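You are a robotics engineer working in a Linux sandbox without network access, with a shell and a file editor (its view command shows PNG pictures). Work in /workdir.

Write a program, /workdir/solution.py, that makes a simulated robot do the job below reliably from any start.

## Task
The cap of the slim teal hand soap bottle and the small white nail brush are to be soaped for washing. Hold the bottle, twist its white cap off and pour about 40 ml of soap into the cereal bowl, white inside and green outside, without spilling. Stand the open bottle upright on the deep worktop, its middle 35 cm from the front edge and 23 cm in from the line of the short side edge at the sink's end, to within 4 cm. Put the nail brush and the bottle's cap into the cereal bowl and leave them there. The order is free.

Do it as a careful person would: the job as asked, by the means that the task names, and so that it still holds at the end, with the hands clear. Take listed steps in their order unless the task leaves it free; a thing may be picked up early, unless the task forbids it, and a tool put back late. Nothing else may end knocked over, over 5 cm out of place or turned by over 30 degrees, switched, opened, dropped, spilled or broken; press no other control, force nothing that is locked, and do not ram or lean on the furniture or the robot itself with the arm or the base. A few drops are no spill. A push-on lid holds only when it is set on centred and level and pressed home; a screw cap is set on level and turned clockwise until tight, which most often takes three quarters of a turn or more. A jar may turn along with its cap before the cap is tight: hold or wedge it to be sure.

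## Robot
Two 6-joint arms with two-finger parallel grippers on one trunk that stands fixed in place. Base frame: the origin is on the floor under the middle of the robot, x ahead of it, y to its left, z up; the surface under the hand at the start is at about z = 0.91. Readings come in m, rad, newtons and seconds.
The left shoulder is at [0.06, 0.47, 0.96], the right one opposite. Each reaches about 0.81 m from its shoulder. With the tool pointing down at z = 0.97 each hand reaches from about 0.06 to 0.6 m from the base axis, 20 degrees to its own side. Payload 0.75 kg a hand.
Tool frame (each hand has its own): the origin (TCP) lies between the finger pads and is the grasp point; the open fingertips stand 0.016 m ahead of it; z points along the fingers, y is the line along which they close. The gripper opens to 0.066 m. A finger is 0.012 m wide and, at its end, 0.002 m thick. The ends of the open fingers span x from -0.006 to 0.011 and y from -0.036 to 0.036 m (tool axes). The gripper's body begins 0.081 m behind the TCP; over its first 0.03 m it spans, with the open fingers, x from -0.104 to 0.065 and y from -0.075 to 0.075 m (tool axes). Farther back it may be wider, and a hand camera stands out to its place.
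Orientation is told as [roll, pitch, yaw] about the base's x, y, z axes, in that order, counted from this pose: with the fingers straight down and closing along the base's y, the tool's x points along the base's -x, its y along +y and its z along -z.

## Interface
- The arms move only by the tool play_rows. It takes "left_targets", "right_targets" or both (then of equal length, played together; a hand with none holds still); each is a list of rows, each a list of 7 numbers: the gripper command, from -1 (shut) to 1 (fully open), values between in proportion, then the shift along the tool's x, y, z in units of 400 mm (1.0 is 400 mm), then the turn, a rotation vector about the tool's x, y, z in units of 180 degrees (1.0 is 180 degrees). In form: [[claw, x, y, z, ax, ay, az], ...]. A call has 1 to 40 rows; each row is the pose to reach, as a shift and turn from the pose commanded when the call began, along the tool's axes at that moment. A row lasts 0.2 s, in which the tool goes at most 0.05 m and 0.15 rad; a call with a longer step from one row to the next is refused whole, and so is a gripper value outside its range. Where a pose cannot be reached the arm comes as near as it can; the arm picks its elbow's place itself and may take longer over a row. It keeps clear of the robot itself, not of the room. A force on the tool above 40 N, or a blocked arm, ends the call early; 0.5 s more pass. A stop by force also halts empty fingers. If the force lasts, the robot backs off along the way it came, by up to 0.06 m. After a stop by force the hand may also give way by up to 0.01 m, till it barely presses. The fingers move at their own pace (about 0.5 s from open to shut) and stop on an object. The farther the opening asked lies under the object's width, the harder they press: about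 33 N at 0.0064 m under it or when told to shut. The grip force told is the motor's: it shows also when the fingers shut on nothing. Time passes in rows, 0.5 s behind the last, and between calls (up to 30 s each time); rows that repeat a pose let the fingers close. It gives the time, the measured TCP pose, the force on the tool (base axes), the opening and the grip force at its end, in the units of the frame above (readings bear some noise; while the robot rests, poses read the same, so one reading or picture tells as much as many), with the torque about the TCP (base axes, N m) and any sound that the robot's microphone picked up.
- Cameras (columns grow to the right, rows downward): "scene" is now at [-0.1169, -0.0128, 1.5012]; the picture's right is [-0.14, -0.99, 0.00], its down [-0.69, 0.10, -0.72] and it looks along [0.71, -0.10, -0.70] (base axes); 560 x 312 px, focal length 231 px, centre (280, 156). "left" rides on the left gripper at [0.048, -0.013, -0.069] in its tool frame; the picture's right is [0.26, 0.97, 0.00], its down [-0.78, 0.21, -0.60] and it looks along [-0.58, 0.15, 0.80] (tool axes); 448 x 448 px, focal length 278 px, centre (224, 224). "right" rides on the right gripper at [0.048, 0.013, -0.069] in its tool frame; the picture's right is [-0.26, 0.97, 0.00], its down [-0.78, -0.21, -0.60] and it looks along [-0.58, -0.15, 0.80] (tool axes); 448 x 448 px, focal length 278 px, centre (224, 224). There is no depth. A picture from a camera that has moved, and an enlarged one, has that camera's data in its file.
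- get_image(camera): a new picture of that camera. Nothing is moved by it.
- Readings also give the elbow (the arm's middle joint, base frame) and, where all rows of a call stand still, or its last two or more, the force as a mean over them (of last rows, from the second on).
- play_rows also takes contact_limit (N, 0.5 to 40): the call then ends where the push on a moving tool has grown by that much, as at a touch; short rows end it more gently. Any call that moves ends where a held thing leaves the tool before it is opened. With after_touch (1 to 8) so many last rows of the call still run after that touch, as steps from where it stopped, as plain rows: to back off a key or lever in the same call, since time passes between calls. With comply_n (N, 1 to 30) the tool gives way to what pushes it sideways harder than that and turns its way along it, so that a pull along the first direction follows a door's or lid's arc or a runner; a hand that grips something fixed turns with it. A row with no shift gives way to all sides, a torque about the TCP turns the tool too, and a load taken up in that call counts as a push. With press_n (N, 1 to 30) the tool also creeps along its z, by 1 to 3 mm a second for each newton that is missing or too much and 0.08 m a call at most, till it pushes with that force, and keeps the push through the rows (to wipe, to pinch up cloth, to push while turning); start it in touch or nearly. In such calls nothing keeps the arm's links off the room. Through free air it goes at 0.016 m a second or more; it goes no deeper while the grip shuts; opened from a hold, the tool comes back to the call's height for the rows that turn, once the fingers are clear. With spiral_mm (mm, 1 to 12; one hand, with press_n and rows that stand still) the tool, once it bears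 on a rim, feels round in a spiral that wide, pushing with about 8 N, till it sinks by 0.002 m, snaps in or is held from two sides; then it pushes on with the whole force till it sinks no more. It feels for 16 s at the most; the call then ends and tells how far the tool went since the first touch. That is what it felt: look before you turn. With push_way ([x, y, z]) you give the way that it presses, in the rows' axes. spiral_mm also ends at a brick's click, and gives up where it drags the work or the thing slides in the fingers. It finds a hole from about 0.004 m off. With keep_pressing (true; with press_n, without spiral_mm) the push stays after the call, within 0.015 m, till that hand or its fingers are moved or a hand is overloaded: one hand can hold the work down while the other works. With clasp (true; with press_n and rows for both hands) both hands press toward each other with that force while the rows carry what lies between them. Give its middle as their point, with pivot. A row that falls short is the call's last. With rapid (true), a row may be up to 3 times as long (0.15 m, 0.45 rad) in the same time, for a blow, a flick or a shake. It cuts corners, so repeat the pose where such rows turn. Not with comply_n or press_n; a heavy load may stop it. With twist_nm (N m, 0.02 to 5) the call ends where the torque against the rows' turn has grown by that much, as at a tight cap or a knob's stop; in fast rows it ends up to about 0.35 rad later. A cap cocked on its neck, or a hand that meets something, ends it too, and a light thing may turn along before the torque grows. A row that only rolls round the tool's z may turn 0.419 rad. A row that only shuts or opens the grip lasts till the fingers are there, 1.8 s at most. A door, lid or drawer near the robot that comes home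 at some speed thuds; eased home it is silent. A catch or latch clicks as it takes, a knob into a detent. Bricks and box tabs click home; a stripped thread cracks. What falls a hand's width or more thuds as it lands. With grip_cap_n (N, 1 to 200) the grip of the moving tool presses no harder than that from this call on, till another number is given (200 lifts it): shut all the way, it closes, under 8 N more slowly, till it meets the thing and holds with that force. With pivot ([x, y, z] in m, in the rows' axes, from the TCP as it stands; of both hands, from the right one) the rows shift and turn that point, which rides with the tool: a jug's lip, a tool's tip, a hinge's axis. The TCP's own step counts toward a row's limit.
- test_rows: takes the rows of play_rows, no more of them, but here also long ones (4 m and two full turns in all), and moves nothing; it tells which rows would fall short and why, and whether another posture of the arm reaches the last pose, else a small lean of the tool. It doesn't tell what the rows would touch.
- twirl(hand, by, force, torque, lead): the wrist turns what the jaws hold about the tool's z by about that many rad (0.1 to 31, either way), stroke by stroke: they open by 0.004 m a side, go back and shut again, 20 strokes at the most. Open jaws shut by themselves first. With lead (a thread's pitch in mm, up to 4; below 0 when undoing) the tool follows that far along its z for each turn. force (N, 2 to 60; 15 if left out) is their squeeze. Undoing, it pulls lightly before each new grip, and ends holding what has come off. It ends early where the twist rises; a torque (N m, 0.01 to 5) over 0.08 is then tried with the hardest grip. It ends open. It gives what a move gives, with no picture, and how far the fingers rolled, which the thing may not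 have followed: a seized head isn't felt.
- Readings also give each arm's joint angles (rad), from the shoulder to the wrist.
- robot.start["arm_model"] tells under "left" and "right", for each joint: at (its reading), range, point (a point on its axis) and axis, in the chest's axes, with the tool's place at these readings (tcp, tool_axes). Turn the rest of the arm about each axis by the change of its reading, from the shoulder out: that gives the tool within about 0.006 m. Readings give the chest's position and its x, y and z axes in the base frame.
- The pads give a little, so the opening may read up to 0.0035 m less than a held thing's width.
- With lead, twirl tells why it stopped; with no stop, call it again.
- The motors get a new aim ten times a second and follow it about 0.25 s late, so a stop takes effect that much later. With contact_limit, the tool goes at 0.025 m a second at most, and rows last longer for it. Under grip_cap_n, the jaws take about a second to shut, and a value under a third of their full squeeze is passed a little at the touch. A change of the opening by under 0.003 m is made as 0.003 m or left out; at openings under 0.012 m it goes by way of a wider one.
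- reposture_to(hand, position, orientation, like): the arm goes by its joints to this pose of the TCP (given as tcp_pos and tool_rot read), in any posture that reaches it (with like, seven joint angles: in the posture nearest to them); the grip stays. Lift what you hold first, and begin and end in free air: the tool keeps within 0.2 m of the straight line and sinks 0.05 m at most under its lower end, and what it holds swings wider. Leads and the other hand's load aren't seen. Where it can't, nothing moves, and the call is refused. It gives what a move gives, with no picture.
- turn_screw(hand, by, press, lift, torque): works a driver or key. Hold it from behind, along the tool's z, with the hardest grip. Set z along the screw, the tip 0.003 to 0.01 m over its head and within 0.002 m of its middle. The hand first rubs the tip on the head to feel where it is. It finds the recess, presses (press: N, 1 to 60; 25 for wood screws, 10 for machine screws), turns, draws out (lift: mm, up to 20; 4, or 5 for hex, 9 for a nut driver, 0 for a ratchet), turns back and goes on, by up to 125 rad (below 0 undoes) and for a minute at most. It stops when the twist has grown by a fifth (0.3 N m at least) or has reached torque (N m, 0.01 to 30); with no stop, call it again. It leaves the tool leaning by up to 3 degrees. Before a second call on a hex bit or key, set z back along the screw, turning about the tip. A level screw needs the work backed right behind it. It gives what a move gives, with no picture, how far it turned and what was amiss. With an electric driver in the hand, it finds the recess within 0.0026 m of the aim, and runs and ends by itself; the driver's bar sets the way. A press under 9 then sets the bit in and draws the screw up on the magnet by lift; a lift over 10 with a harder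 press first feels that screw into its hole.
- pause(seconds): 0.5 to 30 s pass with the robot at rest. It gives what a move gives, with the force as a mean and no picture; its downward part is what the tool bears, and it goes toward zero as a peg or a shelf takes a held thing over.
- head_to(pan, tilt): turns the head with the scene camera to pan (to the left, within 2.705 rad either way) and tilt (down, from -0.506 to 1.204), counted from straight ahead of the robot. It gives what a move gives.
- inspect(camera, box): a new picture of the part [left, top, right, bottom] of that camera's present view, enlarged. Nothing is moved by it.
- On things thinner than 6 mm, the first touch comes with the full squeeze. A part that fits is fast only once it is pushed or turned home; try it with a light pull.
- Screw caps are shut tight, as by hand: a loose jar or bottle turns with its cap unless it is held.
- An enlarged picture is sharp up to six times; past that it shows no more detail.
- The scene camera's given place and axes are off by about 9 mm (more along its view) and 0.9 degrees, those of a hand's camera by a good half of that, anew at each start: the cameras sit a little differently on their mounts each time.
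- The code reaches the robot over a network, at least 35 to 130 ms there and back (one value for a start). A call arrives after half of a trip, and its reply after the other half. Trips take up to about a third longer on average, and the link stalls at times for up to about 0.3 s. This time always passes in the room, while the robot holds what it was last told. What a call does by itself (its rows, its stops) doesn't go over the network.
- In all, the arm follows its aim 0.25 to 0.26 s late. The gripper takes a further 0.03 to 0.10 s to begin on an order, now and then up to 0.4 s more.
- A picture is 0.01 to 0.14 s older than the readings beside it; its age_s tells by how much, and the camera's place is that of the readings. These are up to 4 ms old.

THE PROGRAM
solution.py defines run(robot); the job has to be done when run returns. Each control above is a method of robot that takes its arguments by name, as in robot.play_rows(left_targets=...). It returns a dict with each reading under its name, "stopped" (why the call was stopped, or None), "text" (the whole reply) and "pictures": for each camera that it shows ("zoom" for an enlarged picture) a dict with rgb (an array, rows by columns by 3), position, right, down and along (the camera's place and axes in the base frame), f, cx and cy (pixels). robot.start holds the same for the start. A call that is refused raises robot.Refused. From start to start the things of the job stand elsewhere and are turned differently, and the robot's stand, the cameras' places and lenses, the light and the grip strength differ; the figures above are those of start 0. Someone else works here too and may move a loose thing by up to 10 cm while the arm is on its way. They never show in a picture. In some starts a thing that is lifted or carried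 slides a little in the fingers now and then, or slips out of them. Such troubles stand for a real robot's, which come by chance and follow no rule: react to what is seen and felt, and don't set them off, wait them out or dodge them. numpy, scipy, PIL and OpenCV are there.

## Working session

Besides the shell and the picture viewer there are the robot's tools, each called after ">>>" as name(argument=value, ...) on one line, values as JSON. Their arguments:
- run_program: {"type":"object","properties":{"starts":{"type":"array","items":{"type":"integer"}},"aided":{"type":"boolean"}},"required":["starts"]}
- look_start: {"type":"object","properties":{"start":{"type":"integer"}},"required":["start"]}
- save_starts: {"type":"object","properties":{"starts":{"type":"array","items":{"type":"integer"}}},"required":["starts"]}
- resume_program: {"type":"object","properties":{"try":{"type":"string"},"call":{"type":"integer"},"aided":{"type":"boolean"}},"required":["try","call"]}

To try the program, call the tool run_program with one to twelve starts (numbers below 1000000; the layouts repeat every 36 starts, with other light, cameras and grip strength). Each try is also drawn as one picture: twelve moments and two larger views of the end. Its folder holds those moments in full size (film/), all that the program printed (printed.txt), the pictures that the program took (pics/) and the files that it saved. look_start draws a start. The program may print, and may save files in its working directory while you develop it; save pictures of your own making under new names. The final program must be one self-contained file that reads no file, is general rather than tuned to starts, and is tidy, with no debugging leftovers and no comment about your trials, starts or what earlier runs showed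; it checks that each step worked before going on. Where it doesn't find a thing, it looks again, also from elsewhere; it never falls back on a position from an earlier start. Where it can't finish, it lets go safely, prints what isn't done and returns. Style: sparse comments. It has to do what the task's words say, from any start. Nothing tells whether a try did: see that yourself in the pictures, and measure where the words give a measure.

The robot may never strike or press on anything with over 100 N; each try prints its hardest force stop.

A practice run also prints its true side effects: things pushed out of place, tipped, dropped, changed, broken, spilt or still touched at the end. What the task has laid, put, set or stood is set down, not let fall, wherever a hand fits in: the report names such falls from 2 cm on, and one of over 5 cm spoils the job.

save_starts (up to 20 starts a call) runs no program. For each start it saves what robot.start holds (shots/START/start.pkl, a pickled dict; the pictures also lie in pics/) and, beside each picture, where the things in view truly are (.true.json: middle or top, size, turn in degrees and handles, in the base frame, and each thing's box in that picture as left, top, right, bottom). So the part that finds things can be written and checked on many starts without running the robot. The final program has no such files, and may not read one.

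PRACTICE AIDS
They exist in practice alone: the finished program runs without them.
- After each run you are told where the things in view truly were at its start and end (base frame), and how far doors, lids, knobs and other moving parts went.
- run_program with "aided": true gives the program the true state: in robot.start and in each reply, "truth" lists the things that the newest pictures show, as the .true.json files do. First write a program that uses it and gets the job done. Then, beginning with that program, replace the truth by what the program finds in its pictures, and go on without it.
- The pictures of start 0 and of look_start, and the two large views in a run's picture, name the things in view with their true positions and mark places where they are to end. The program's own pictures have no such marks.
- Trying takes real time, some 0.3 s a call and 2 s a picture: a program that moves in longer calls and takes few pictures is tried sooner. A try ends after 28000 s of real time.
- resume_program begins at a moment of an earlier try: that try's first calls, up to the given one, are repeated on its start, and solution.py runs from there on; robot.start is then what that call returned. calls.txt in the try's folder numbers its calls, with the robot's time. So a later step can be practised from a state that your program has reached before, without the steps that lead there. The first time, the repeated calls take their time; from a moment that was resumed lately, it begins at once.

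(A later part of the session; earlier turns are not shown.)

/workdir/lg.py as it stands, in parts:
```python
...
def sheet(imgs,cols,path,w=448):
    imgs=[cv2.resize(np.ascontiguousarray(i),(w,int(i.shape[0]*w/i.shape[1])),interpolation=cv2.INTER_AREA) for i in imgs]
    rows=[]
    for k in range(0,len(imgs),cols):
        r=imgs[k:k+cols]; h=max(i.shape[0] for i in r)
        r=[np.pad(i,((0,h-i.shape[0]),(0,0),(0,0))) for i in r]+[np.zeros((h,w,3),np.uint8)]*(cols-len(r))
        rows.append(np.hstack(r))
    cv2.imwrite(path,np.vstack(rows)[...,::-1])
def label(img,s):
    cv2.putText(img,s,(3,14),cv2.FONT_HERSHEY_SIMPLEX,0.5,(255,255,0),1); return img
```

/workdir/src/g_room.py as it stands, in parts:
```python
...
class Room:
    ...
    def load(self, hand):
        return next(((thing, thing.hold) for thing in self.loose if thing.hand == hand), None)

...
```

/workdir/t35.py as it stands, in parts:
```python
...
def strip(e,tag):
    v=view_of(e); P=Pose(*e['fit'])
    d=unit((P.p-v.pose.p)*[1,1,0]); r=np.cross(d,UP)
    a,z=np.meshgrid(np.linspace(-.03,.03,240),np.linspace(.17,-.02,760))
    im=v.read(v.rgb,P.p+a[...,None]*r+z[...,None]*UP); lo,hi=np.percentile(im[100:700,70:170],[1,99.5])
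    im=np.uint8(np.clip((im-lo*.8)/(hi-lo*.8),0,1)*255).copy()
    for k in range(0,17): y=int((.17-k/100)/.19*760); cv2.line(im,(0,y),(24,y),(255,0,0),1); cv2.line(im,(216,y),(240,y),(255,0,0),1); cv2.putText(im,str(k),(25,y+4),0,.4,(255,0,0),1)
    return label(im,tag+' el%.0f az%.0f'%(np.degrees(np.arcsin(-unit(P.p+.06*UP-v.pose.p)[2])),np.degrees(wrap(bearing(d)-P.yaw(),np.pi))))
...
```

```bash
cd /workdir; cat src/h_plan.py src/b_arm.py
```

```text
# ---------------------------------------------------------------- ways of doing each step

POUR_TILTS = np.arange(0, 105, 7.5) * DEGREE
CAP_GRASP = Pose(CAP_SEAT.p + 0.0185 * UP, TOOL_DOWN)
CAP_OPENING, CAP_STROKE = 0.042, 0.8
BOWL_OPENING = 0.036


def lowered(thing, poses, floor):
    """The poses, raised or lowered till the thing rests on floor(level places, reach)."""
    centres, radii = thing.balls_at(poses)
    return poses.shifted((floor(centres, radii) + radii - centres[..., 2]).max(-1)[:, None] * UP)


def leaning(thing, hold, x, y, yaw, lean):
    """Poses of a held thing, tilted about the line along which the fingers close."""
    return standing(x, y, yaw) * Pose(np.zeros((len(x), 3)), turn(hold.R[1], lean))


def pouring(bowl, hold, style, tilts):
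    """Tool poses that tip the bottle sideways with its lip over the bowl."""
    yaw, way, height, short = style
    R = turn(heading(yaw), way * tilts) @ turn(UP, yaw - bearing(hold.R[2]))
    over = RIM_HEIGHT + height + 0.165 * np.maximum(np.cos(tilts) - 0.12, 0)
    lips = bowl.p + 0.012 * heading(yaw - way * np.pi / 2) - short * heading(yaw) + over[:, None] * UP
    return Pose(lips - R @ LIP, R) * hold.inv()


def blocked(eye, points, balls):
    """Which of the points the balls hide from the eye."""
    centres, radii = balls[0].reshape(-1, 3) - eye, np.resize(balls[1], balls[0].size // 3)
    rays = (points - eye) / np.linalg.norm(points - eye, axis=1)[:, None]
    return (np.sum(centres ** 2, 1) - (rays @ centres.T) ** 2 < (np.abs(radii) + 0.006) ** 2).any(1)


class Planner:
    """Finds, for each step, the way that leaves most room. Each method gives a Way or None."""

    def __init__(self, room, eyes):
        self.room, self.eyes = room, eyes

    def on_worktop(self, hand, thing, tool):
        """In along the fingers to a thing that stands on the worktop and up with it, or the same backward."""
        poses = through([tool.backed(thing.back), tool, tool.shifted(thing.lift * UP)])
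        return self.room.rate(hand, poses, thing.opening, but=thing)

    def picks(self, thing, pose, hand, options):
        """The (way, grasp) pairs for taking the thing at that pose, best first."""
        found = []
        for grasp in options:
            tool = pose * grasp.tool
            if np.linalg.norm(tool.apply(WRIST) - SHOULDER[hand]) < UPPER_ARM + FOREARM:
                way = self.on_worktop(hand, thing, tool)
                if way:
                    found.append((way._replace(score=way.score + grasp.liking), grasp))
        return sorted(found, key=lambda pair: -pair[0].score)

    def set_down(self, hand, thing, hold, places, likings):
        k, yaw, lean = choices(range(len(places)), np.arange(24) * np.pi / 12, thing.leans)
        k = k.astype(int)
        poses = lowered(thing, leaning(thing, hold, *places[k, :2].T, yaw, lean), lambda centres, radii: TABLE)
        return self.room.best_way(hand, poses * hold.inv(), likings[k] - 0.5 * np.abs(lean),
                                  lambda tool: self.on_worktop(hand, thing, tool), thing.opening, thing)

    def to_goal(self, hand, bottle, hold):
        offsets = np.vstack([np.zeros(3), ring(0.01, 0.01, 0, n=8), ring(0.02, 0.02, 0, n=8)])
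        places = self.room.corner + GOAL_FROM_CORNER + offsets
        free = (self.room.elbow_room(bottle, places) > 0.008) & (self.room.cells(self.room.bare, places) > 0.035)
        if free.any():
            return self.set_down(hand, bottle, hold, places[free], -35 * np.linalg.norm(offsets[free], axis=1))

    def aside(self, hand, thing, hold, takers):
        """Sets a thing down where one of the takers, (hand, grasps) pairs, can pick it up; with none, anywhere."""
        room = self.room
        places = grid(room.corner + 0.06, room.corner + [0.4, 0.5, 0], 0.035).reshape(-1, 3)
        places = places[(room.cells(room.bare, places) > thing.radius + 0.025) & (room.elbow_room(thing, places) > 0.03)]
        if not len(places):
            return None
        likings = 4 * np.minimum(room.elbow_room(thing, places) - 0.11, 0)
        likings -= 0.3 * np.linalg.norm(places - room.arms[hand].aimed().p, axis=1)
        if not isinstance(thing, Bottle):
            likings += 4 * np.minimum(np.linalg.norm(places - room.corner - GOAL_FROM_CORNER, axis=1) - 0.16, 0)
        if not takers:
            return self.set_down(hand, thing, hold, places, likings)
        k, yaw, lean = choices(range(len(places)), np.arange(16) * np.pi / 8, thing.leans)
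        k = k.astype(int)
        upright = standing(*places[k, :2].T, yaw)
        reach = [joint_margin(solve_arm(taker, upright * grasp.tool, 1 - 2 * side))
                 for taker, options in takers for grasp in options for side in (0, 1)]
        likings = likings[k] - 0.5 * np.abs(lean) - np.where(np.max(reach, 0) > 0.12, 0, np.inf)
        poses = lowered(thing, leaning(thing, hold, *places[k, :2].T, yaw, lean), lambda centres, radii: TABLE)

        def judge(tool):
            way, left = self.on_worktop(hand, thing, tool), self.left_at(thing, tool * hold)
            onward = way and [pick[0].score for taker, options in takers for pick in self.picks(thing, left, taker, options)]
            return way._replace(score=min(way.score, max(onward))) if onward else None

        return room.best_way(hand, poses * hold.inv(), likings, judge, thing.opening, thing)

    @staticmethod
    def left_at(thing, pose):
        """Where a thing that is let go at that pose comes to stand."""
        return standing(*pose.apply(thing.middle)[:2], pose.yaw())

    def sunk_at(self, thing, pose):
        """Where a thing that is let go at that pose comes to lie in the bowl."""
        bowl = self.room.bowl.pose.p
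        off = (pose.apply(thing.middle) - bowl) * [1, 1, 0]
        off = unit(off) * min(np.linalg.norm(off), max(0.034 - thing.radius, 0.008))
        return standing(*(bowl + off)[:2], pose.yaw(), WALL_HEIGHT[0])

    def into_bowl(self, hand, thing, hold):
        room, bowl = self.room, self.room.bowl.pose
        spots = bowl.apply(np.vstack([np.zeros(3), ring(0.012, 0.012, 0, n=6), ring(0.025, 0.025, 0, n=8),
                                      ring(0.04, 0.04, 0, n=10)]))
        k, yaw, lean, roll = choices(range(len(spots)), np.arange(16) * np.pi / 8, np.arange(-3, 4) / 4, (0, -0.3, 0.3))
        poses = leaning(thing, hold, *spots[k.astype(int), :2].T, yaw, lean)
        poses = poses * Pose(np.zeros((len(k), 3)), turn(hold.R[2], roll)) * Pose(-thing.middle)

        def floor(centres, radii):
            out = np.linalg.norm((centres - bowl.p)[..., :2], axis=-1) + 0.6 * radii
            return TABLE + np.interp(out, WALL_RADIUS, WALL_HEIGHT) + 0.004

        poses = lowered(thing, poses, floor)
        likings = -0.3 * np.abs(lean) - 0.5 * np.abs(roll)
        k, spare = choices(range(len(k)), (0.0, 0.006, 0.012, 0.019))
        poses, likings = poses[k.astype(int)].shifted(spare[:, None] * UP), likings[k.astype(int)]
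        for other in room.loose:
            if other.sunk_at and other is not thing:
                likings += 40 * np.minimum(ball_gap(thing.balls_at(poses), other.balls_at(other.sunk_at)) - 0.001, 0)
        fall = poses.apply(thing.middle)[:, 2] - thing.middle[2] - TABLE - WALL_HEIGHT[0]
        likings -= np.interp(fall, [0.009, 0.02, 0.04], [0, 0.3, 1.2], right=np.inf)
        rise = (RIM_HEIGHT + 0.01) * UP
        return room.best_way(hand, poses * hold.inv(), likings, lambda tool: room.rate(
            hand, through([tool.shifted(rise), tool], 0.012), BOWL_OPENING, thing), BOWL_OPENING, thing)

    def pour(self, hand, bottle, hold):
        """The way's poses are the style that pouring takes; those that leave the puddle in view come first."""
        room, bowl, eye, best = self.room, self.room.bowl.pose, self.eyes.whole.pose.p, None
        puddle = bowl.apply(ring(0.043, 0.043, 0.019))
        puddle = puddle[(puddle - bowl.p) @ unit((bowl.p - eye) * [1, 1, 0]) > -0.012]
        for height, short, swing, way in product((0.055, 0.07, 0.09), (0.0, 0.012, 0.024), np.arange(-7, 8) * 0.15, (1, -1)):
            liking = -8 * (height - 0.07) - 14 * (short - 0.012) - 0.1 * abs(swing)
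            if best and best.score > 1 + liking:
                continue
            style = bearing(bowl.p - SHOULDER[hand]) + swing, way, height, short
            found = room.rate(hand, pouring(bowl, hold, style, POUR_TILTS), 0.03, bottle, (bottle, hold))
            if found:
                hidden = blocked(eye, puddle, arm_balls(hand, found.joints[10:13], 0.03, (bottle, hold)))
                score = found.score + liking - 0.7 * ramp(hidden.mean(), 0.1, 0.7)
                if not best or score > best.score:
                    best = found._replace(score=score, poses=style)
        return best

    def on_cap(self, hand, bottle_pose, holder_balls):
        """Down on the cap and through a stroke; the way's poses are the seat halfway through the stroke."""
        best = None
        for roll in np.arange(12) * np.pi / 6:
            seat = bottle_pose * CAP_GRASP * Pose(np.zeros(3), turn(UP, roll))
            if seat.R[:, 0] @ (holder_balls[0][0, -6] - seat.p) > -0.1:
                continue
            a, b = [seat * Pose(np.zeros(3), turn(UP, angle)) for angle in (CAP_STROKE, -CAP_STROKE)]
            way = self.room.rate(hand, through([seat.backed(0.06), seat, a, seat, b, b.backed(0.05)], 0.03, 0.25),
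                                 CAP_OPENING, spare=lambda balls: ball_gap(balls, holder_balls) + 0.016)
            if way and (not best or way.score > best.score):
                best = way._replace(poses=seat)
        return best

    def uncap(self, hand, bottle, hold):
        """Holds the bottle out to the other hand; the way's poses are that hand's way."""
        room, other = self.room, OTHER[hand]
        x, y, lift, swing, tilt = choices(room.corner[0] + np.arange(0.05, 0.26, 0.05), np.arange(-0.15, 0.21, 0.05),
                                          (0.05, 0.075, 0.11), np.arange(-0.75, 0.8, 0.25), (0.0, 0.2, 0.4, 0.6))
        y = -SIDE[hand] * y
        yaw = np.arctan2(y - SHOULDER[hand][1], x - SHOULDER[hand][0]) + swing - bearing(hold.R[2])
        axis = np.cross(UP, hold.R[2])
        poses = standing(x, y, yaw, lift + 0.087) * Pose(np.zeros((len(x), 3)), turn(unit(axis), tilt)) * Pose(-0.087 * UP)
        reach = SHOULDER[other] - poses.apply(CAP_GRASP.apply(WRIST))
        likings = -0.4 * tilt - 2 * lift - 0.3 * np.abs(swing) - 5 * np.maximum(room.corner[1] + 0.06 - y, 0)
        likings -= np.where(np.linalg.norm(reach, axis=1) < 0.59, 0, np.inf)

        def judge(tool):
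            way = room.rate(hand, through([tool, tool]), 0.03, bottle, (bottle, hold))
            partner = way and self.on_cap(other, tool * hold, arm_balls(hand, way.joints[0], 0.03))
            return partner and way._replace(score=min(way.score, partner.score), poses=partner)

        return room.best_way(hand, poses * hold.inv(), likings, judge, 0.03, bottle)

    def out_of_way(self, hand):
        """A posture that holds the bottle upright at the arm's own side."""
        thing, hold = self.room.load(hand)
        swing, reach, lift = choices((0.0, 0.25, 0.5, 0.75), (0.42, 0.5), (0.1, 0.16, 0.24))
        yaw = -SIDE[hand] * swing
        poses = standing(SHOULDER[hand][0] + reach * np.cos(yaw), SHOULDER[hand][1] + reach * np.sin(yaw),
                         yaw - bearing(hold.R[2]), lift)
        way = self.room.best_way(hand, poses * hold.inv(), -swing - lift, lambda tool: self.room.rate(
            hand, through([tool, tool]), 0.03, thing, (thing, hold), lambda b: self.room.gap(b) - 0.01), 0.03)
        return way.joints[0] if way else self.room.arms[hand].aim

    def viewpoint(self, hand, point, yaw):
        """Aims the hand's camera at a point from above, looking about along yaw."""
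        swing, down, distance = choices(np.arange(-1.2, 1.3, 0.3), (0.5, 0.7, 0.9), (0.26, 0.32, 0.4))
        R = np.array([tool_axes(yaw + s, d + 0.64) for s, d in zip(swing, down)])
        ends = Pose(point - R @ np.array([0.048, 0, -0.069]) - distance[:, None] * (R @ np.array([-0.58, 0, 0.81])), R)
        room, likings = self.room, -0.5 * np.abs(swing) - 0.3 * np.abs(down - 0.7) - distance
        return room.best_way(hand, ends, likings, lambda tool: room.rate(
            hand, through([tool, tool]), FULL_OPENING, None, room.load(hand), lambda b: room.gap(b) - 0.02), FULL_OPENING)


# ---------------------------------------------------------------- moving

JOINT_FRICTION = np.array([0.003, 0.0145, 0.0075, 0.004, 0.004, 0.004])


def joint_sag(q):
    return np.array([0, 0.012 + 0.018 * np.sin(q[1] + ELBOW_OFFSET), 0.012, 0, 0.001, 0])


class Arm:
    """One arm: where it is, where it is meant to be, and the lead that its soft joints need."""

    def __init__(self, hand, state):
        self.hand, self.state = hand, state
        self.zero = np.zeros(6)
        self.grip = 1.0
        self.way_out = []
        self.resume_from_reading()

    def resume_from_reading(self):
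        self.command, self.aim = self.reading(), self.joints()
        self.lean, self.trim = np.zeros(6), np.zeros(6)
        self.in_step = False

    def reading(self):
        R = Rotation.from_euler("xyz", self.state[self.hand + "_tool_rot"]).as_matrix()
        return Pose(self.state[self.hand + "_tcp_pos"], R @ TOOL_DOWN)

    def joints(self):
        return np.delete(np.array(self.state[self.hand + "_joint angles"], float), 2) + self.zero

    def error(self):
        """Takes poses as the motors read them to where they truly are."""
        q = self.joints()
        return tool_at(self.hand, q) * tool_at(self.hand, q - self.zero).inv()

    def pose(self):
        return self.error() * self.reading()

    def aimed(self):
        return tool_at(self.hand, self.aim)

    def width(self):
        return self.state[self.hand + "_width"]

    def opening(self):
        return (self.grip + 1) / 2 * FULL_OPENING

    def led(self, q):
        motor = q - self.zero - joint_sag(q) + JOINT_FRICTION * self.lean + self.trim
        return tool_at(self.hand, np.clip(motor, JOINT_LOW + 0.005, JOINT_HIGH - 0.005))

    def commands(self, joint_path):
        out = [self.command]
        for q in joint_path:
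            self.lean = np.clip(self.lean + (q - self.aim) / 0.002, -1, 1)
            self.trim *= np.exp(-np.abs(q - self.aim) / 0.3)
            self.aim = np.array(q)
            out.append(self.led(q))
        return through(out, 0.048, 0.144)[1:]

    def rows(self, poses):
        steps = self.command.inv() * poses
        return np.column_stack([np.full(len(steps.p), self.grip), steps.p / 0.4, rot_vector(steps.R) / np.pi]).tolist()


class Body:
    """The robot's controls, in true base coordinates."""

    def __init__(self, robot):
        self.robot = robot
        self.state = dict(robot.start)
        self.arms = {h: Arm(h, self.state) for h in HANDS}

    def call(self, control, **arguments):
        try:
            reply = getattr(self.robot, control)(**arguments)
        except self.robot.Refused as refusal:
            raise Trouble(f"{control} was refused: {refusal}") from refusal
        self.state.update(reply)
        return reply

    def check(self, hand, reply):
        why = reply["stopped"] or ("out of reach" if "out of reach" in reply["text"] else None)
        if why:
            self.arms[hand].resume_from_reading()
            raise Trouble(f"the {hand} arm stopped short ({why})")

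    def play(self, hand, joint_path):
        arm = self.arms[hand]
        poses = arm.commands(joint_path)
        for i in range(0, len(poses.p), 40):
            part = poses[i:i + 40]
            self.check(hand, self.call("play_rows", **{hand + "_targets": arm.rows(part)}))
            arm.command = part[-1]

    def move(self, hand, *poses, step=0.012, angle=0.08, pivot=np.zeros(3)):
        arm = self.arms[hand]
        path = track(hand, through([arm.aimed(), *poses], step, angle, pivot), arm.aim[4], 0.0)
        if path is None:
            raise Trouble(f"the {hand} arm can't follow its path")
        self.play(hand, path[1:])

    def reposture(self, hand, q):
        """Goes joint by joint, which also brings the commanded pose in step with the robot's."""
        arm = self.arms[hand]
        arm.lean, arm.trim = ramp(q - arm.aim, -0.01, 0.01) * 2 - 1, np.zeros(6)
        pose = arm.led(q)
        reply = self.call("reposture_to", hand=hand, position=pose.p.tolist(),
                          orientation=Rotation.from_matrix(pose.R @ TOOL_DOWN).as_euler("xyz").tolist(),
                          like=np.insert(q - arm.zero, 2, 0.0).tolist())
        arm.command, arm.aim, arm.in_step = pose, np.array(q), True
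        self.check(hand, reply)

    def follow(self, hand, path):
        """Goes through postures; rows can't take the wrist through its straight position, reposture can."""
        arm = self.arms[hand]
        for part in np.split(path, np.flatnonzero(np.diff(np.sign(path[:, 4]))) + 1):
            if not arm.in_step or arm.aim[4] * part[0, 4] < 0:
                self.reposture(hand, part[0])
            self.play(hand, part)

    def settle(self, hand, tolerance=0.0015, tries=3):
        """Takes up what lag is left, joint by joint."""
        arm = self.arms[hand]
        for _ in range(tries):
            now, goal = arm.pose(), arm.aimed()
            if np.linalg.norm(goal.p - now.p) < tolerance and np.linalg.norm(rot_vector(goal.R @ now.R.T)) < 0.012:
                return
            lag = wrap(arm.aim - solve_arm(hand, now, arm.aim[4]))
            lag[np.abs(lag) < 0.0012] = 0
            arm.trim = np.clip(arm.trim + lag * np.where(lag * arm.lean > 0, 0.9, 0.5), -0.04, 0.04)
            arm.lean = np.where(lag == 0, arm.lean, np.sign(lag))
            self.play(hand, [arm.aim])

    def hold_still(self, hand):
        """Takes off the lead for friction, so that a jolt doesn't make the arm creep on."""
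        self.arms[hand].lean = np.zeros(6)
        self.play(hand, [self.arms[hand].aim])

    def set_grip(self, hand, width):
        arm = self.arms[hand]
        arm.grip = float(np.clip(2 * width / FULL_OPENING - 1, -1, 1))
        self.call("play_rows", **{hand + "_targets": [[arm.grip, 0, 0, 0, 0, 0, 0]] * 2})
        return arm.width()
```

```bash
cd /workdir; cat src/c_cam.py lg.py t35.py; ls runs | tail -12
```

```text
# ---------------------------------------------------------------- pictures

ENOUGH_SEEN = 0.55


def blur(image, sigma):
    return cv2.GaussianBlur(np.asarray(image, np.float32), (0, 0), sigma)


def sample(image, uv, border=cv2.BORDER_REPLICATE):
    uv = np.asarray(uv, np.float32)
    flat = uv.reshape(-1, 2)
    n = len(flat)
    block = np.resize(np.clip(flat, -9999, 9999), (n // 1024 + 1, 1024, 2))
    out = cv2.remap(image, block, None, cv2.INTER_LINEAR, borderMode=border)
    return out.reshape(-1, *image.shape[2:])[:n].reshape(uv.shape[:-1] + image.shape[2:])


def simplex_search(cost, start, steps, calls=400):
    start, steps = np.asarray(start, float), np.asarray(steps, float)
    corners = np.vstack([np.zeros(len(start)), np.eye(len(start))])
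    fit = minimize(lambda x: cost(start + x * steps), corners[0], method="Nelder-Mead",
                   options={"initial_simplex": corners, "xatol": 0.02, "fatol": 1e9, "maxfev": calls})
    return start + fit.x * steps


class View:
    """A picture and the pose of its camera (axes: right, down, along)."""

    def __init__(self, picture):
        self.rgb = np.asarray(picture["rgb"], np.float32)
        self.f = float(picture["f"])
        self.centre = np.array([picture["cx"], picture["cy"]], float) - 0.5
        U, _, Vt = np.linalg.svd(np.array([picture["right"], picture["down"], picture["along"]], float).T)
        self.pose = Pose(picture["position"], U @ Vt)
        self.size = np.array(self.rgb.shape[1::-1])

    def grade(self, tint):
        """Colour classes, from 0 to 1, judged against the worktop's own colour."""
        c = np.log(blur(self.rgb, 0.7) + 4) - np.log(np.float32(tint) + 4)
        self.light, self.red, self.blue = c[..., 1], c[..., 0] - c[..., 1], c[..., 2] - c[..., 1]
        self.lit = ramp(self.light, -1.1, -0.7)
        self.pale = ramp(self.blue, 0.02, 0.15) * self.lit
        self.teal = ramp(-self.red, 0.09, 0.33) * self.pale
        self.white = self.pale * ramp(self.light + self.red, -0.7, 0.2) * (1 - self.teal)
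        self.cool = ramp(self.blue - self.red, 0.08, 0.5) * self.lit
        self.bare = ramp(np.abs(self.blue), 0.11, 0.05) * ramp(np.abs(self.red), 0.18, 0.1) * self.lit
        dark = (self.light < -1.15) | (self.light < -0.55) & (self.blue > 0.05) & (np.abs(self.red) < 0.2)
        blobs = ndimage.label(cv2.morphologyEx(np.uint8(dark), cv2.MORPH_OPEN, np.ones((5, 5))))[0]
        robot = np.isin(blobs, np.concatenate([blobs[0], blobs[-1], blobs[:, 0], blobs[:, -1]])) & (blobs > 0)
        self.clear = 1 - cv2.erode(cv2.dilate(np.float32(robot), np.ones((11, 11))), np.ones((7, 7)))
        self.hues = np.dstack([self.light / 0.6, self.red / 0.4, self.blue / 0.25])
        return self

    def project(self, points):
        c = (np.asarray(points, float) - self.pose.p) @ self.pose.R
        return self.centre + self.f * c[..., :2] / np.maximum(c[..., 2:], 1e-3)

    def rays(self, pixels):
        d = (np.asarray(pixels, float) - self.centre) / self.f
        return np.concatenate([d, np.ones_like(d[..., :1])], -1) @ self.pose.R.T

    def on_level(self, pixels, z):
        d = self.rays(pixels)
        return self.pose.p + d * (z - self.pose.p[2]) / np.minimum(d[..., 2:], -1e-3)

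    def shows(self, points, margin=0):
        uv = self.project(points)
        return np.all((uv >= margin) & (uv <= self.size - 1 - margin), -1)

    def pixels_per_metre(self, point):
        return self.f / max((point - self.pose.p) @ self.pose.R[:, 2], 0.02)

    def read(self, image, points):
        return sample(image, self.project(points), cv2.BORDER_CONSTANT)

    def mask(self, parts):
        """The pixels that convex parts cover."""
        out = np.zeros(self.rgb.shape[:2], np.uint8)
        for part in parts:
            hull = cv2.convexHull(np.float32(np.clip(self.project(part), -2000, 2000)))
            cv2.fillConvexPoly(out, np.int32(hull * 16), 255, cv2.LINE_8, 4)
        return out

    def outline(self, parts, spacing):
        """Points on the silhouette of convex parts, as weights of their corners, and outward normals."""
        corners = np.vstack(parts)
        uv = self.project(corners)
        rows, normals, first = [], [], 0
        for part in parts:
            loop = first + cv2.convexHull(np.float32(uv[first:first + len(part)]), returnPoints=False).ravel()
            weights, normal = spread(uv, np.append(loop, loop[0]), spacing)
            rows.append(weights)
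            normals.append(normal)
            first += len(part)
        rows, normals = np.vstack(rows), np.vstack(normals)
        outer = sample(self.mask(parts), rows @ uv + 2.5 * normals) < 128
        return rows[outer], normals[outer]


def spread(uv, chain, spacing):
    step = np.diff(uv[chain], axis=0)
    length = np.linalg.norm(step, axis=1) + 1e-9
    run = np.append(0, np.cumsum(length))
    n = int(np.clip(run[-1] / spacing, 6, 200))
    at = (np.arange(n) + 0.5) * run[-1] / n
    k = np.searchsorted(run, at) - 1
    share = (at - run[k]) / length[k]
    weights = np.zeros((n, len(uv)))
    weights[np.arange(n), chain[k]] += 1 - share
    weights[np.arange(n), chain[k + 1]] += share
    return weights, np.stack([step[k, 1], -step[k, 0]], 1) / length[k, None]


def snap(view, evidence, model, start, slack, reaches, clear=None, outline=None):
    """Fits model(x), a list of convex parts, to where the evidence falls off or, if it has channels, changes.

    Returns x and the share of the outline, as far as it is in the clear, that lies on such an edge.
    """
    start, slack = np.asarray(start, float), np.asarray(slack, float)
    x, share = start.copy(), 0.0
    for reach in reaches:
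        parts = model(x)
        weights, normal = (outline or view.outline)(parts, 3.0)
        uv = weights @ view.project(np.vstack(parts))
        seen = np.all((uv > 2) & (uv < view.size - 3), 1)
        if clear is not None:
            seen &= np.minimum(sample(clear, uv + 2 * normal), sample(clear, uv - 2 * normal)) > 0.5
        if seen.sum() < 6:
            return x, 0.0
        weights, normal, uv = weights[seen], normal[seen], uv[seen]
        t = np.arange(-reach - 1.5, reach + 1.6, 0.5)
        profile = sample(evidence, uv[:, None] + t[:, None] * normal[:, None])
        fall, t = profile[:, :-6] - profile[:, 6:], t[3:-3]
        if fall.ndim == 3:
            fall = 0.6 * np.tanh(np.linalg.norm(fall, axis=2) / 0.6)
        best = np.argmax(fall * (1 - 0.4 * (t / reach) ** 2), 1)
        peak = np.maximum(fall[np.arange(len(best)), best], 0)
        near = np.maximum(fall - 0.6 * peak[:, None], 0) * (np.abs(t - t[best][:, None]) <= 2) + 1e-9
        b, strength = (near * t).sum(1) / near.sum(1), ramp(peak, 0.08, 0.35)
        A = np.stack([((weights @ view.project(np.vstack(model(x + d))) - uv) * normal).sum(1) * 100
                      for d in np.diag(slack * 0.01)], 1)
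        step = np.zeros(len(x))
        for width in (reach, reach / 2, reach / 3, reach / 3):
            w = 0.3 * strength / (1 + ((b - A @ step) / max(width, 0.8)) ** 2) ** 2
            step = np.linalg.solve(A.T @ (A * w[:, None]) + np.eye(len(x)), A.T @ (w * b) - (x - start) / slack)
        x = x + step * slack
        share = float(np.sum(strength * (np.abs(b - A @ step) < 1.5)) / max(seen.sum(), ENOUGH_SEEN * len(seen)))
    return x, share


def room_rotation(views, reach):
    """The turn, in base axes, that makes the straight lines in the views plumb, level and square."""
    normals, middles, lengths = [], [], []
    for view in views:
        grey = np.log(blur(view.rgb.mean(2), 0.6) + 12)
        grey = np.clip(128 + 220 * (grey - blur(grey, 12)), 0, 255).astype(np.uint8)
        found = cv2.createLineSegmentDetector().detect(cv2.resize(grey, None, fx=2, fy=2,
                                                                  interpolation=cv2.INTER_CUBIC))[0]
        if found is None:
            continue
        ends = (found.reshape(-1, 2, 2) - 0.5) / 2
        length = np.linalg.norm(ends[:, 0] - ends[:, 1], axis=1)
        rays = view.rays(ends[length > 12])
        normals.append(np.cross(rays[:, 0], rays[:, 1]))
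        middles.append(rays.sum(1))
        lengths.append(length[length > 12])
    if not normals:
        return None
    n, m, length = np.vstack(normals), np.vstack(middles), np.concatenate(lengths)
    n /= np.linalg.norm(n, axis=1)[:, None]
    m /= np.linalg.norm(m, axis=1)[:, None]
    noise = 0.0015 + 0.25 / length ** 1.1

    def misfit(w):
        R = turn_vector(w)
        slant = (n @ R.T) / np.sqrt(1.02 - (m @ R.T) ** 2)
        return np.abs(slant).min(1)

    def cost(w, slack):
        return -np.sum(np.sqrt(length) / (1 + (misfit(w) / (noise + slack)) ** 2))

    steps = np.linspace(-reach, reach, 7)
    starts = sorted(([a, b, c] for a in steps for b in steps for c in steps), key=lambda w: cost(w, reach / 6))
    fits = []
    for w in starts[:4]:
        for slack in (reach / 10, 0.0):
            w = simplex_search(lambda x: cost(x, slack), w, [reach / 10] * 3)
        fits.append(w)
    w = min(fits, key=lambda x: cost(x, 0.0))
    if np.sum(misfit(w) < noise) < 15 or np.abs(w).max() > 1.3 * reach:
        return None
    return turn_vector(w)
import pickle, numpy as np, cv2, sys, glob
src=''.join(open(f).read() for f in sorted(glob.glob('/workdir/src/[a-k]_*.py')))
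exec(compile(src,'sol','exec'),globals())
np.set_printoptions(suppress=True, linewidth=200, precision=3)
NAMES = {'bottle': 'hand soap bottle', 'cap': 'lid', 'nail brush': 'nail brush', 'bowl': 'cereal bowl'}
def load(run):
    return pickle.load(open('/workdir/runs/%s/log.pkl'%run,'rb'))
def view_of(e):
    v=View.__new__(View); v.rgb=e['rgb'].astype(np.float32); v.f=e['f']; v.centre=e['centre']; v.pose=Pose(*e['pose']); v.close=e['close']
    v.size=np.array(v.rgb.shape[1::-1]); return v.grade(e['tint'])
def thing_of(e):
    t={'bottle':Bottle,'cap':Cap,'nail brush':Brush,'bowl':Bowl}[e.get('thing','bowl')]()
    if t.name=='bottle' and not e.get('capped',True): t.lose_cap()
    return t
def true_pose(e,t):
    x=e['truth'].get(NAMES[t.name])
    return x and standing(*x['centre'][:2],np.radians(x['yaw']))
def draw(img,v,parts,col):
    m=v.mask(parts); c,_=cv2.findContours(m,cv2.RETR_EXTERNAL,cv2.CHAIN_APPROX_NONE); cv2.drawContours(img,c,-1,col,1); return img
def grey(a): return np.ascontiguousarray(np.repeat(np.uint8(np.clip(a,0,1)*255)[...,None],3,2))
def sheet(imgs,cols,path,w=448):
    imgs=[cv2.resize(np.ascontiguousarray(i),(w,int(i.shape[0]*w/i.shape[1])),interpolation=cv2.INTER_AREA) for i in imgs]
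    rows=[]
    for k in range(0,len(imgs),cols):
        r=imgs[k:k+cols]; h=max(i.shape[0] for i in r)
        r=[np.pad(i,((0,h-i.shape[0]),(0,0),(0,0))) for i in r]+[np.zeros((h,w,3),np.uint8)]*(cols-len(r))
        rows.append(np.hstack(r))
    cv2.imwrite(path,np.vstack(rows)[...,::-1])
def label(img,s):
    cv2.putText(img,s,(3,14),cv2.FONT_HERSHEY_SIMPLEX,0.5,(255,255,0),1); return img
from lg import *
ims=[]
def strip(e,tag):
    v=view_of(e); P=Pose(*e['fit'])
    d=unit((P.p-v.pose.p)*[1,1,0]); r=np.cross(d,UP)
    a,z=np.meshgrid(np.linspace(-.03,.03,240),np.linspace(.17,-.02,760))
    im=v.read(v.rgb,P.p+a[...,None]*r+z[...,None]*UP); lo,hi=np.percentile(im[100:700,70:170],[1,99.5])
    im=np.uint8(np.clip((im-lo*.8)/(hi-lo*.8),0,1)*255).copy()
    for k in range(0,17): y=int((.17-k/100)/.19*760); cv2.line(im,(0,y),(24,y),(255,0,0),1); cv2.line(im,(216,y),(240,y),(255,0,0),1); cv2.putText(im,str(k),(25,y+4),0,.4,(255,0,0),1)
    return label(im,tag+' el%.0f az%.0f'%(np.degrees(np.arcsin(-unit(P.p+.06*UP-v.pose.p)[2])),np.degrees(wrap(bearing(d)-P.yaw(),np.pi))))
if __name__=='__main__':
  for run in ['023_start0','023_start3']:
    for e in load(run):
        if e['kind']=='level': ims.append(strip(e,run[9:]+e['tag'][:3]))
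  sheet(ims,8,'v/a.png',w=240)
022_start3
022_start5
023_start0
023_start3
024_start11
024_start13
024_start19
024_start2
024_start21
024_start29
024_start34
024_start9
```

```bash
cd /workdir; for s in 2 9 13 19 21 29 34; do echo "== $s"; grep -E "gauge|ran at|style" runs/024_start$s/dev.txt | awk '{ if ($0 ~ /gauge/) {for(i=1;i<=NF;i++) if($i=="gauge") printf "%s@%s ", $(i+1), $(i+3)} else if ($0 ~ /ran at/) printf "| RAN %.1f\n", $NF; else printf "\n"}'; echo; done
```

```text
== 2
2.1@45.1 
2.3@59.7 2.3@61.2 2.4@61.9 2.3@62.7 2.3@63.5 2.3@64.2 2.3@65.5 2.4@66.2 2.3@66.9 2.3@67.9 2.3@68.8 2.4@69.7 2.3@70.5 2.4@71.4 2.3@72.3 2.3@73.2 2.3@73.8 2.3@74.9 2.3@75.6 2.3@76.5 2.3@77.4 2.3@78.4 2.1@79.1 2.3@80.3 2.5@81.4 4.3@81.8 6.1@82.5 8.5@83.4 16.6@83.8 23.9@84.4 28.3@84.3 | RAN 84.4
34.1@67.9 
33.4@84.6 36.9@84.8 41.7@85.0 | RAN 85.0
43.5@68.9 
== 9
0.0@45.0 
0.0@60.0 0.0@61.3 0.0@62.3 0.0@63.7 0.0@64.5 0.0@65.8 0.0@66.9 0.0@68.4 0.0@69.6 0.0@70.5 0.0@72.2 0.0@73.2 0.0@74.3 0.0@75.4 0.0@76.8 0.0@77.8 0.0@79.2 0.0@80.5 0.0@81.4 0.0@82.9 0.0@83.8 0.0@85.1 0.2@85.9 3.0@87.5 5.9@87.9 8.8@88.9 10.0@89.0 10.0@89.3 10.0@90.3 11.8@90.7 15.4@91.1 22.3@91.6 25.1@91.9 29.0@92.2 34.5@93.0 | RAN 92.8
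35.3@76.8 
35.5@92.5 49.0@93.1 | RAN 93.1
45.8@77.1 
== 13
1.1@45.2 
1.0@60.0 0.9@61.3 0.9@62.4 0.8@63.6 0.9@64.7 0.9@65.7 0.9@67.0 0.8@68.3 0.8@69.7 0.7@70.8 0.7@71.8 0.8@73.1 0.7@74.5 0.8@75.5 0.7@76.7 0.7@78.0 0.8@79.3 0.8@80.2 0.7@81.6 1.8@82.9 4.3@84.0 7.3@84.6 10.0@85.1 20.2@85.4 27.0@86.0 31.1@86.3 | RAN 86.4
38.8@70.5 
== 19
0.0@45.0 
0.0@60.3 0.0@61.0 0.0@62.4 0.0@63.8 0.0@64.4 0.0@66.1 0.0@67.5 0.0@68.4 0.0@69.9 0.0@71.0 0.0@72.1 0.0@73.7 0.0@74.7 0.0@75.9 0.0@77.1 0.0@78.4 0.0@79.0 0.0@80.4 0.0@81.6 0.0@83.1 0.0@84.0 0.1@85.2 2.0@86.7 5.1@87.8 9.1@88.4 10.0@88.9 12.9@89.5 21.3@90.0 23.6@90.4 31.5@90.8 | RAN 90.4
33.0@74.4 
33.7@90.7 33.4@91.3 37.2@91.7 43.9@91.7 | RAN 91.4
53.5@75.6 
== 21
0.0@45.0 
0.0@59.9 0.0@61.2 0.0@62.3 0.0@63.5 0.0@64.6 0.0@65.9 0.0@67.1 0.0@68.3 0.0@69.3 0.0@70.4 0.0@72.0 0.0@73.4 0.0@74.4 0.0@75.4 0.0@76.8 0.0@78.0 0.0@79.2 0.0@80.2 0.0@81.7 0.0@82.8 0.0@83.8 0.7@85.0 3.3@86.3 7.0@86.9 10.0@87.3 10.8@88.1 18.0@88.3 22.4@89.0 27.4@89.0 33.7@89.6 | RAN 89.7
46.3@73.6 
== 29
2.1@45.1 
2.1@59.7 2.1@60.7 2.1@62.0 2.1@63.2 2.1@64.1 2.1@65.4 2.1@66.1 2.1@67.5 2.1@68.5 2.1@69.5 2.1@70.9 2.2@71.7 2.2@72.8 2.2@73.6 2.2@75.0 2.2@75.8 2.2@76.9 2.2@77.6 2.2@78.9 2.2@79.7 2.1@80.8 1.8@81.9 3.3@83.2 5.4@83.7 7.6@84.3 9.9@84.9 27.4@85.4 30.4@85.7 | RAN 86.1
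35.0@70.0 
33.9@85.8 39.0@86.3 | RAN 86.4
46.2@70.2 
== 34
0.0@45.3 
0.0@60.1 0.0@61.5 0.0@62.4 0.0@63.9 0.0@64.8 0.0@66.2 0.0@67.3 0.0@68.5 0.0@69.4 0.0@70.8 0.0@72.2 0.0@73.0 0.0@74.6 0.0@75.7 0.0@76.8 0.0@78.1 0.0@79.4 0.0@80.4 0.0@81.7 0.0@82.9 0.4@84.0 2.1@85.2 5.4@86.4 9.5@87.1 10.0@87.3 11.2@88.1 15.7@88.4 21.8@88.7 26.6@89.1 34.4@89.8 | RAN 89.5
34.0@73.4 
35.2@89.6 36.1@89.9 40.2@90.1 | RAN 90.2
46.2@74.0 
```

```bash
cd /workdir; export OMP_NUM_THREADS=1; cat > t36.py <<'E'
from t35 import *
ims=[]
for run in sys.argv[1:]:
    for e in load(run):
        if e['kind']=='level': ims.append(strip(e,run[9:]+e['tag'][:3]))
sheet(ims,8,'v/a.png',w=240)
E
python3 t36.py 024_start9 024_start13 024_start19 024_start21
```

```text
(no output)
```

View /workdir/v/a.png

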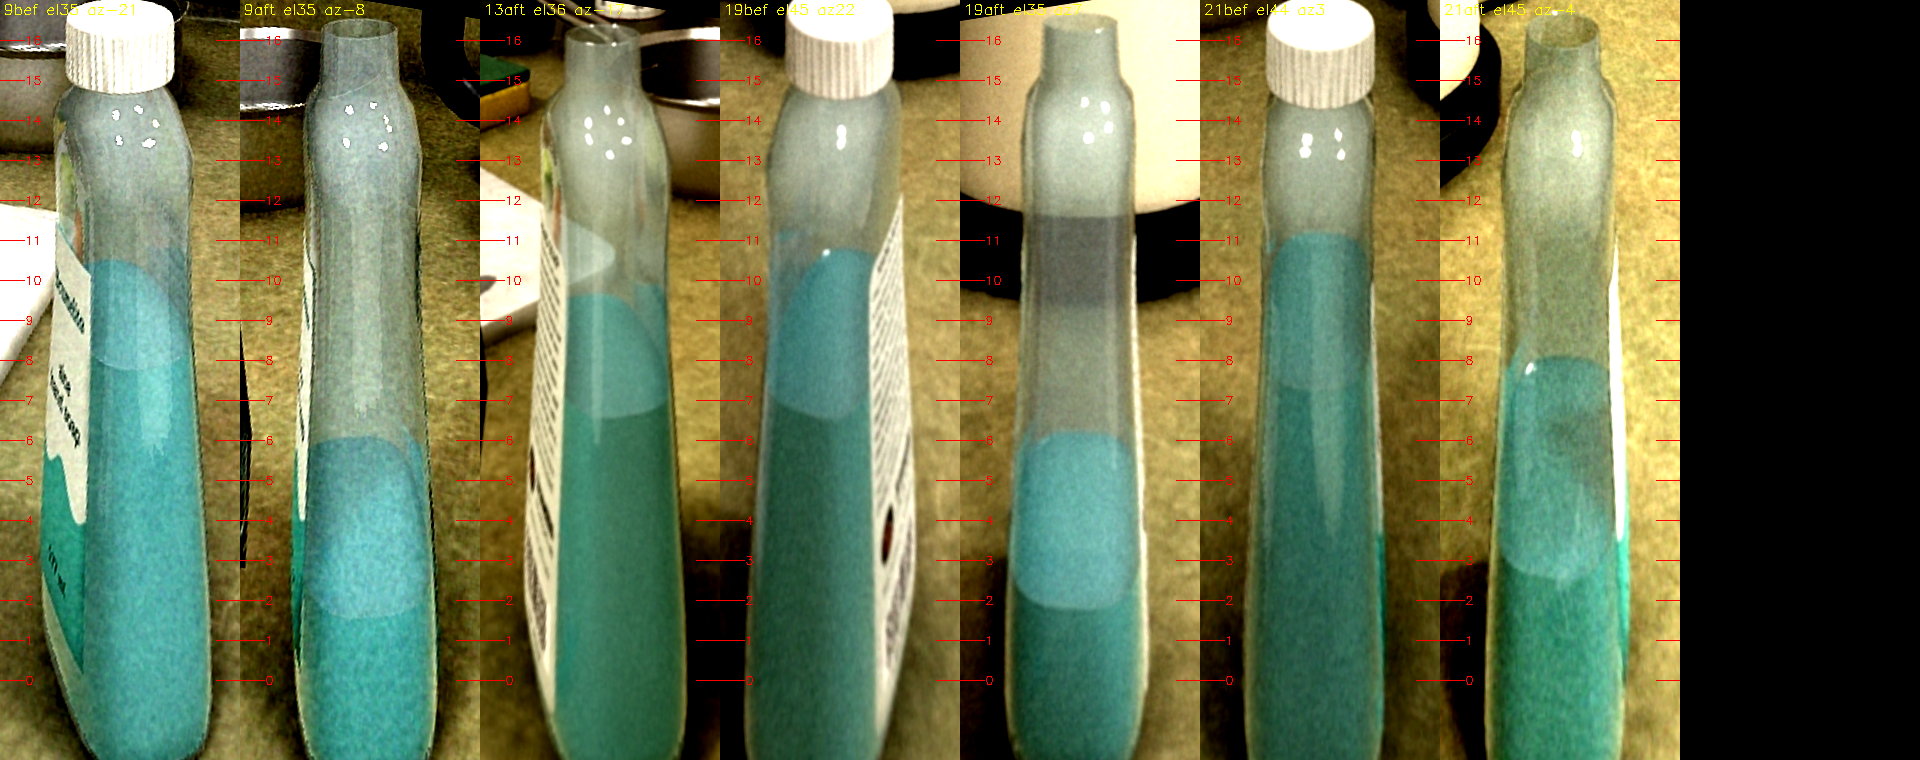

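```bash
cd /workdir; export OMP_NUM_THREADS=1; python3 t36.py 024_start2 024_start11 024_start29 024_start34; cat > t37.py <<'E'
from lg import *
ims=[]
for run in sys.argv[1:]:
    L=load(run); r=[e for e in L if e['kind']=='rim' and not e['close']]
    k=[i for i,e in enumerate(L) if e['kind']=='rim' and not e['close']]
    for e in [r[-1]]+[e for e in L if e['kind']=='end']:
        ims.append(label(e['rgb'].copy(),run[9:]+' '+e['kind']+' %d'%e['n']))
sheet(ims,4,'v/b.png',w=480)
E
python3 t37.py 024_start9 024_start13 024_start19 024_start21 024_start29 024_start34; grep -n -A60 "> pour" runs/024_start9/dev.txt | grep -v gauge | head -60
```

```text
41:[125 132.0] > pour
42-[128 140.3]    held bottle off (tool axes) [ 2. -2. -4.] tilt true/own 2 0 w 0.0275
43-[128 140.3]    held cap off (tool axes) [-2. -3. -2.] tilt true/own 17 17 w 0.025
44-[128 140.3]    held cap off (tool axes) [ -598. -1056.   219.] tilt true/own 0 17 w 0.025
45-[132 148.6]    held bottle off (tool axes) [ 6.  0. -7.] tilt true/own 4 0 w 0.0259
46-[132 148.6]    held cap off (tool axes) [-2. -4. -1.] tilt true/own 17 17 w 0.025
47-[133 148.6]    seat [13.  0. -1.] deg -5 sure 0.60
49-[137 154.3]    style [ 1.296 -1.     0.09   0.024]
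55-[147 158.6]    width right bottle 0.0261 -> 0.025
56-[148 158.6]    held bottle off (tool axes) [ 10.   1. -11.] tilt true/own 64 66 w 0.025
87-[206 184.1]    ran at 92.81663239439331
89-[211 190.8]    style [ 1.296 -1.     0.09   0.024]
92-[214 191.7]    ran at 93.14663239439331
94-[221 201.7] > stand_bottle
95-[221 201.7] > put_down bottle 1.00
96-[224 207.6]    seat [18. -0. -7.] deg -9 sure 0.65
97-[224 207.6] ## Trouble in standing the bottle in its place: the bottle has slid in the fingers
98-[226 208.7]    held bottle off (tool axes) [-6.  0. -5.] tilt true/own 8 9 w 0.0247
99-[227 208.7] > stand_bottle
100-[227 208.7] > put_down bottle 0.55
101-[235 220.2]    seat [ 0. -0.  0.] deg -2 sure 0.39
```

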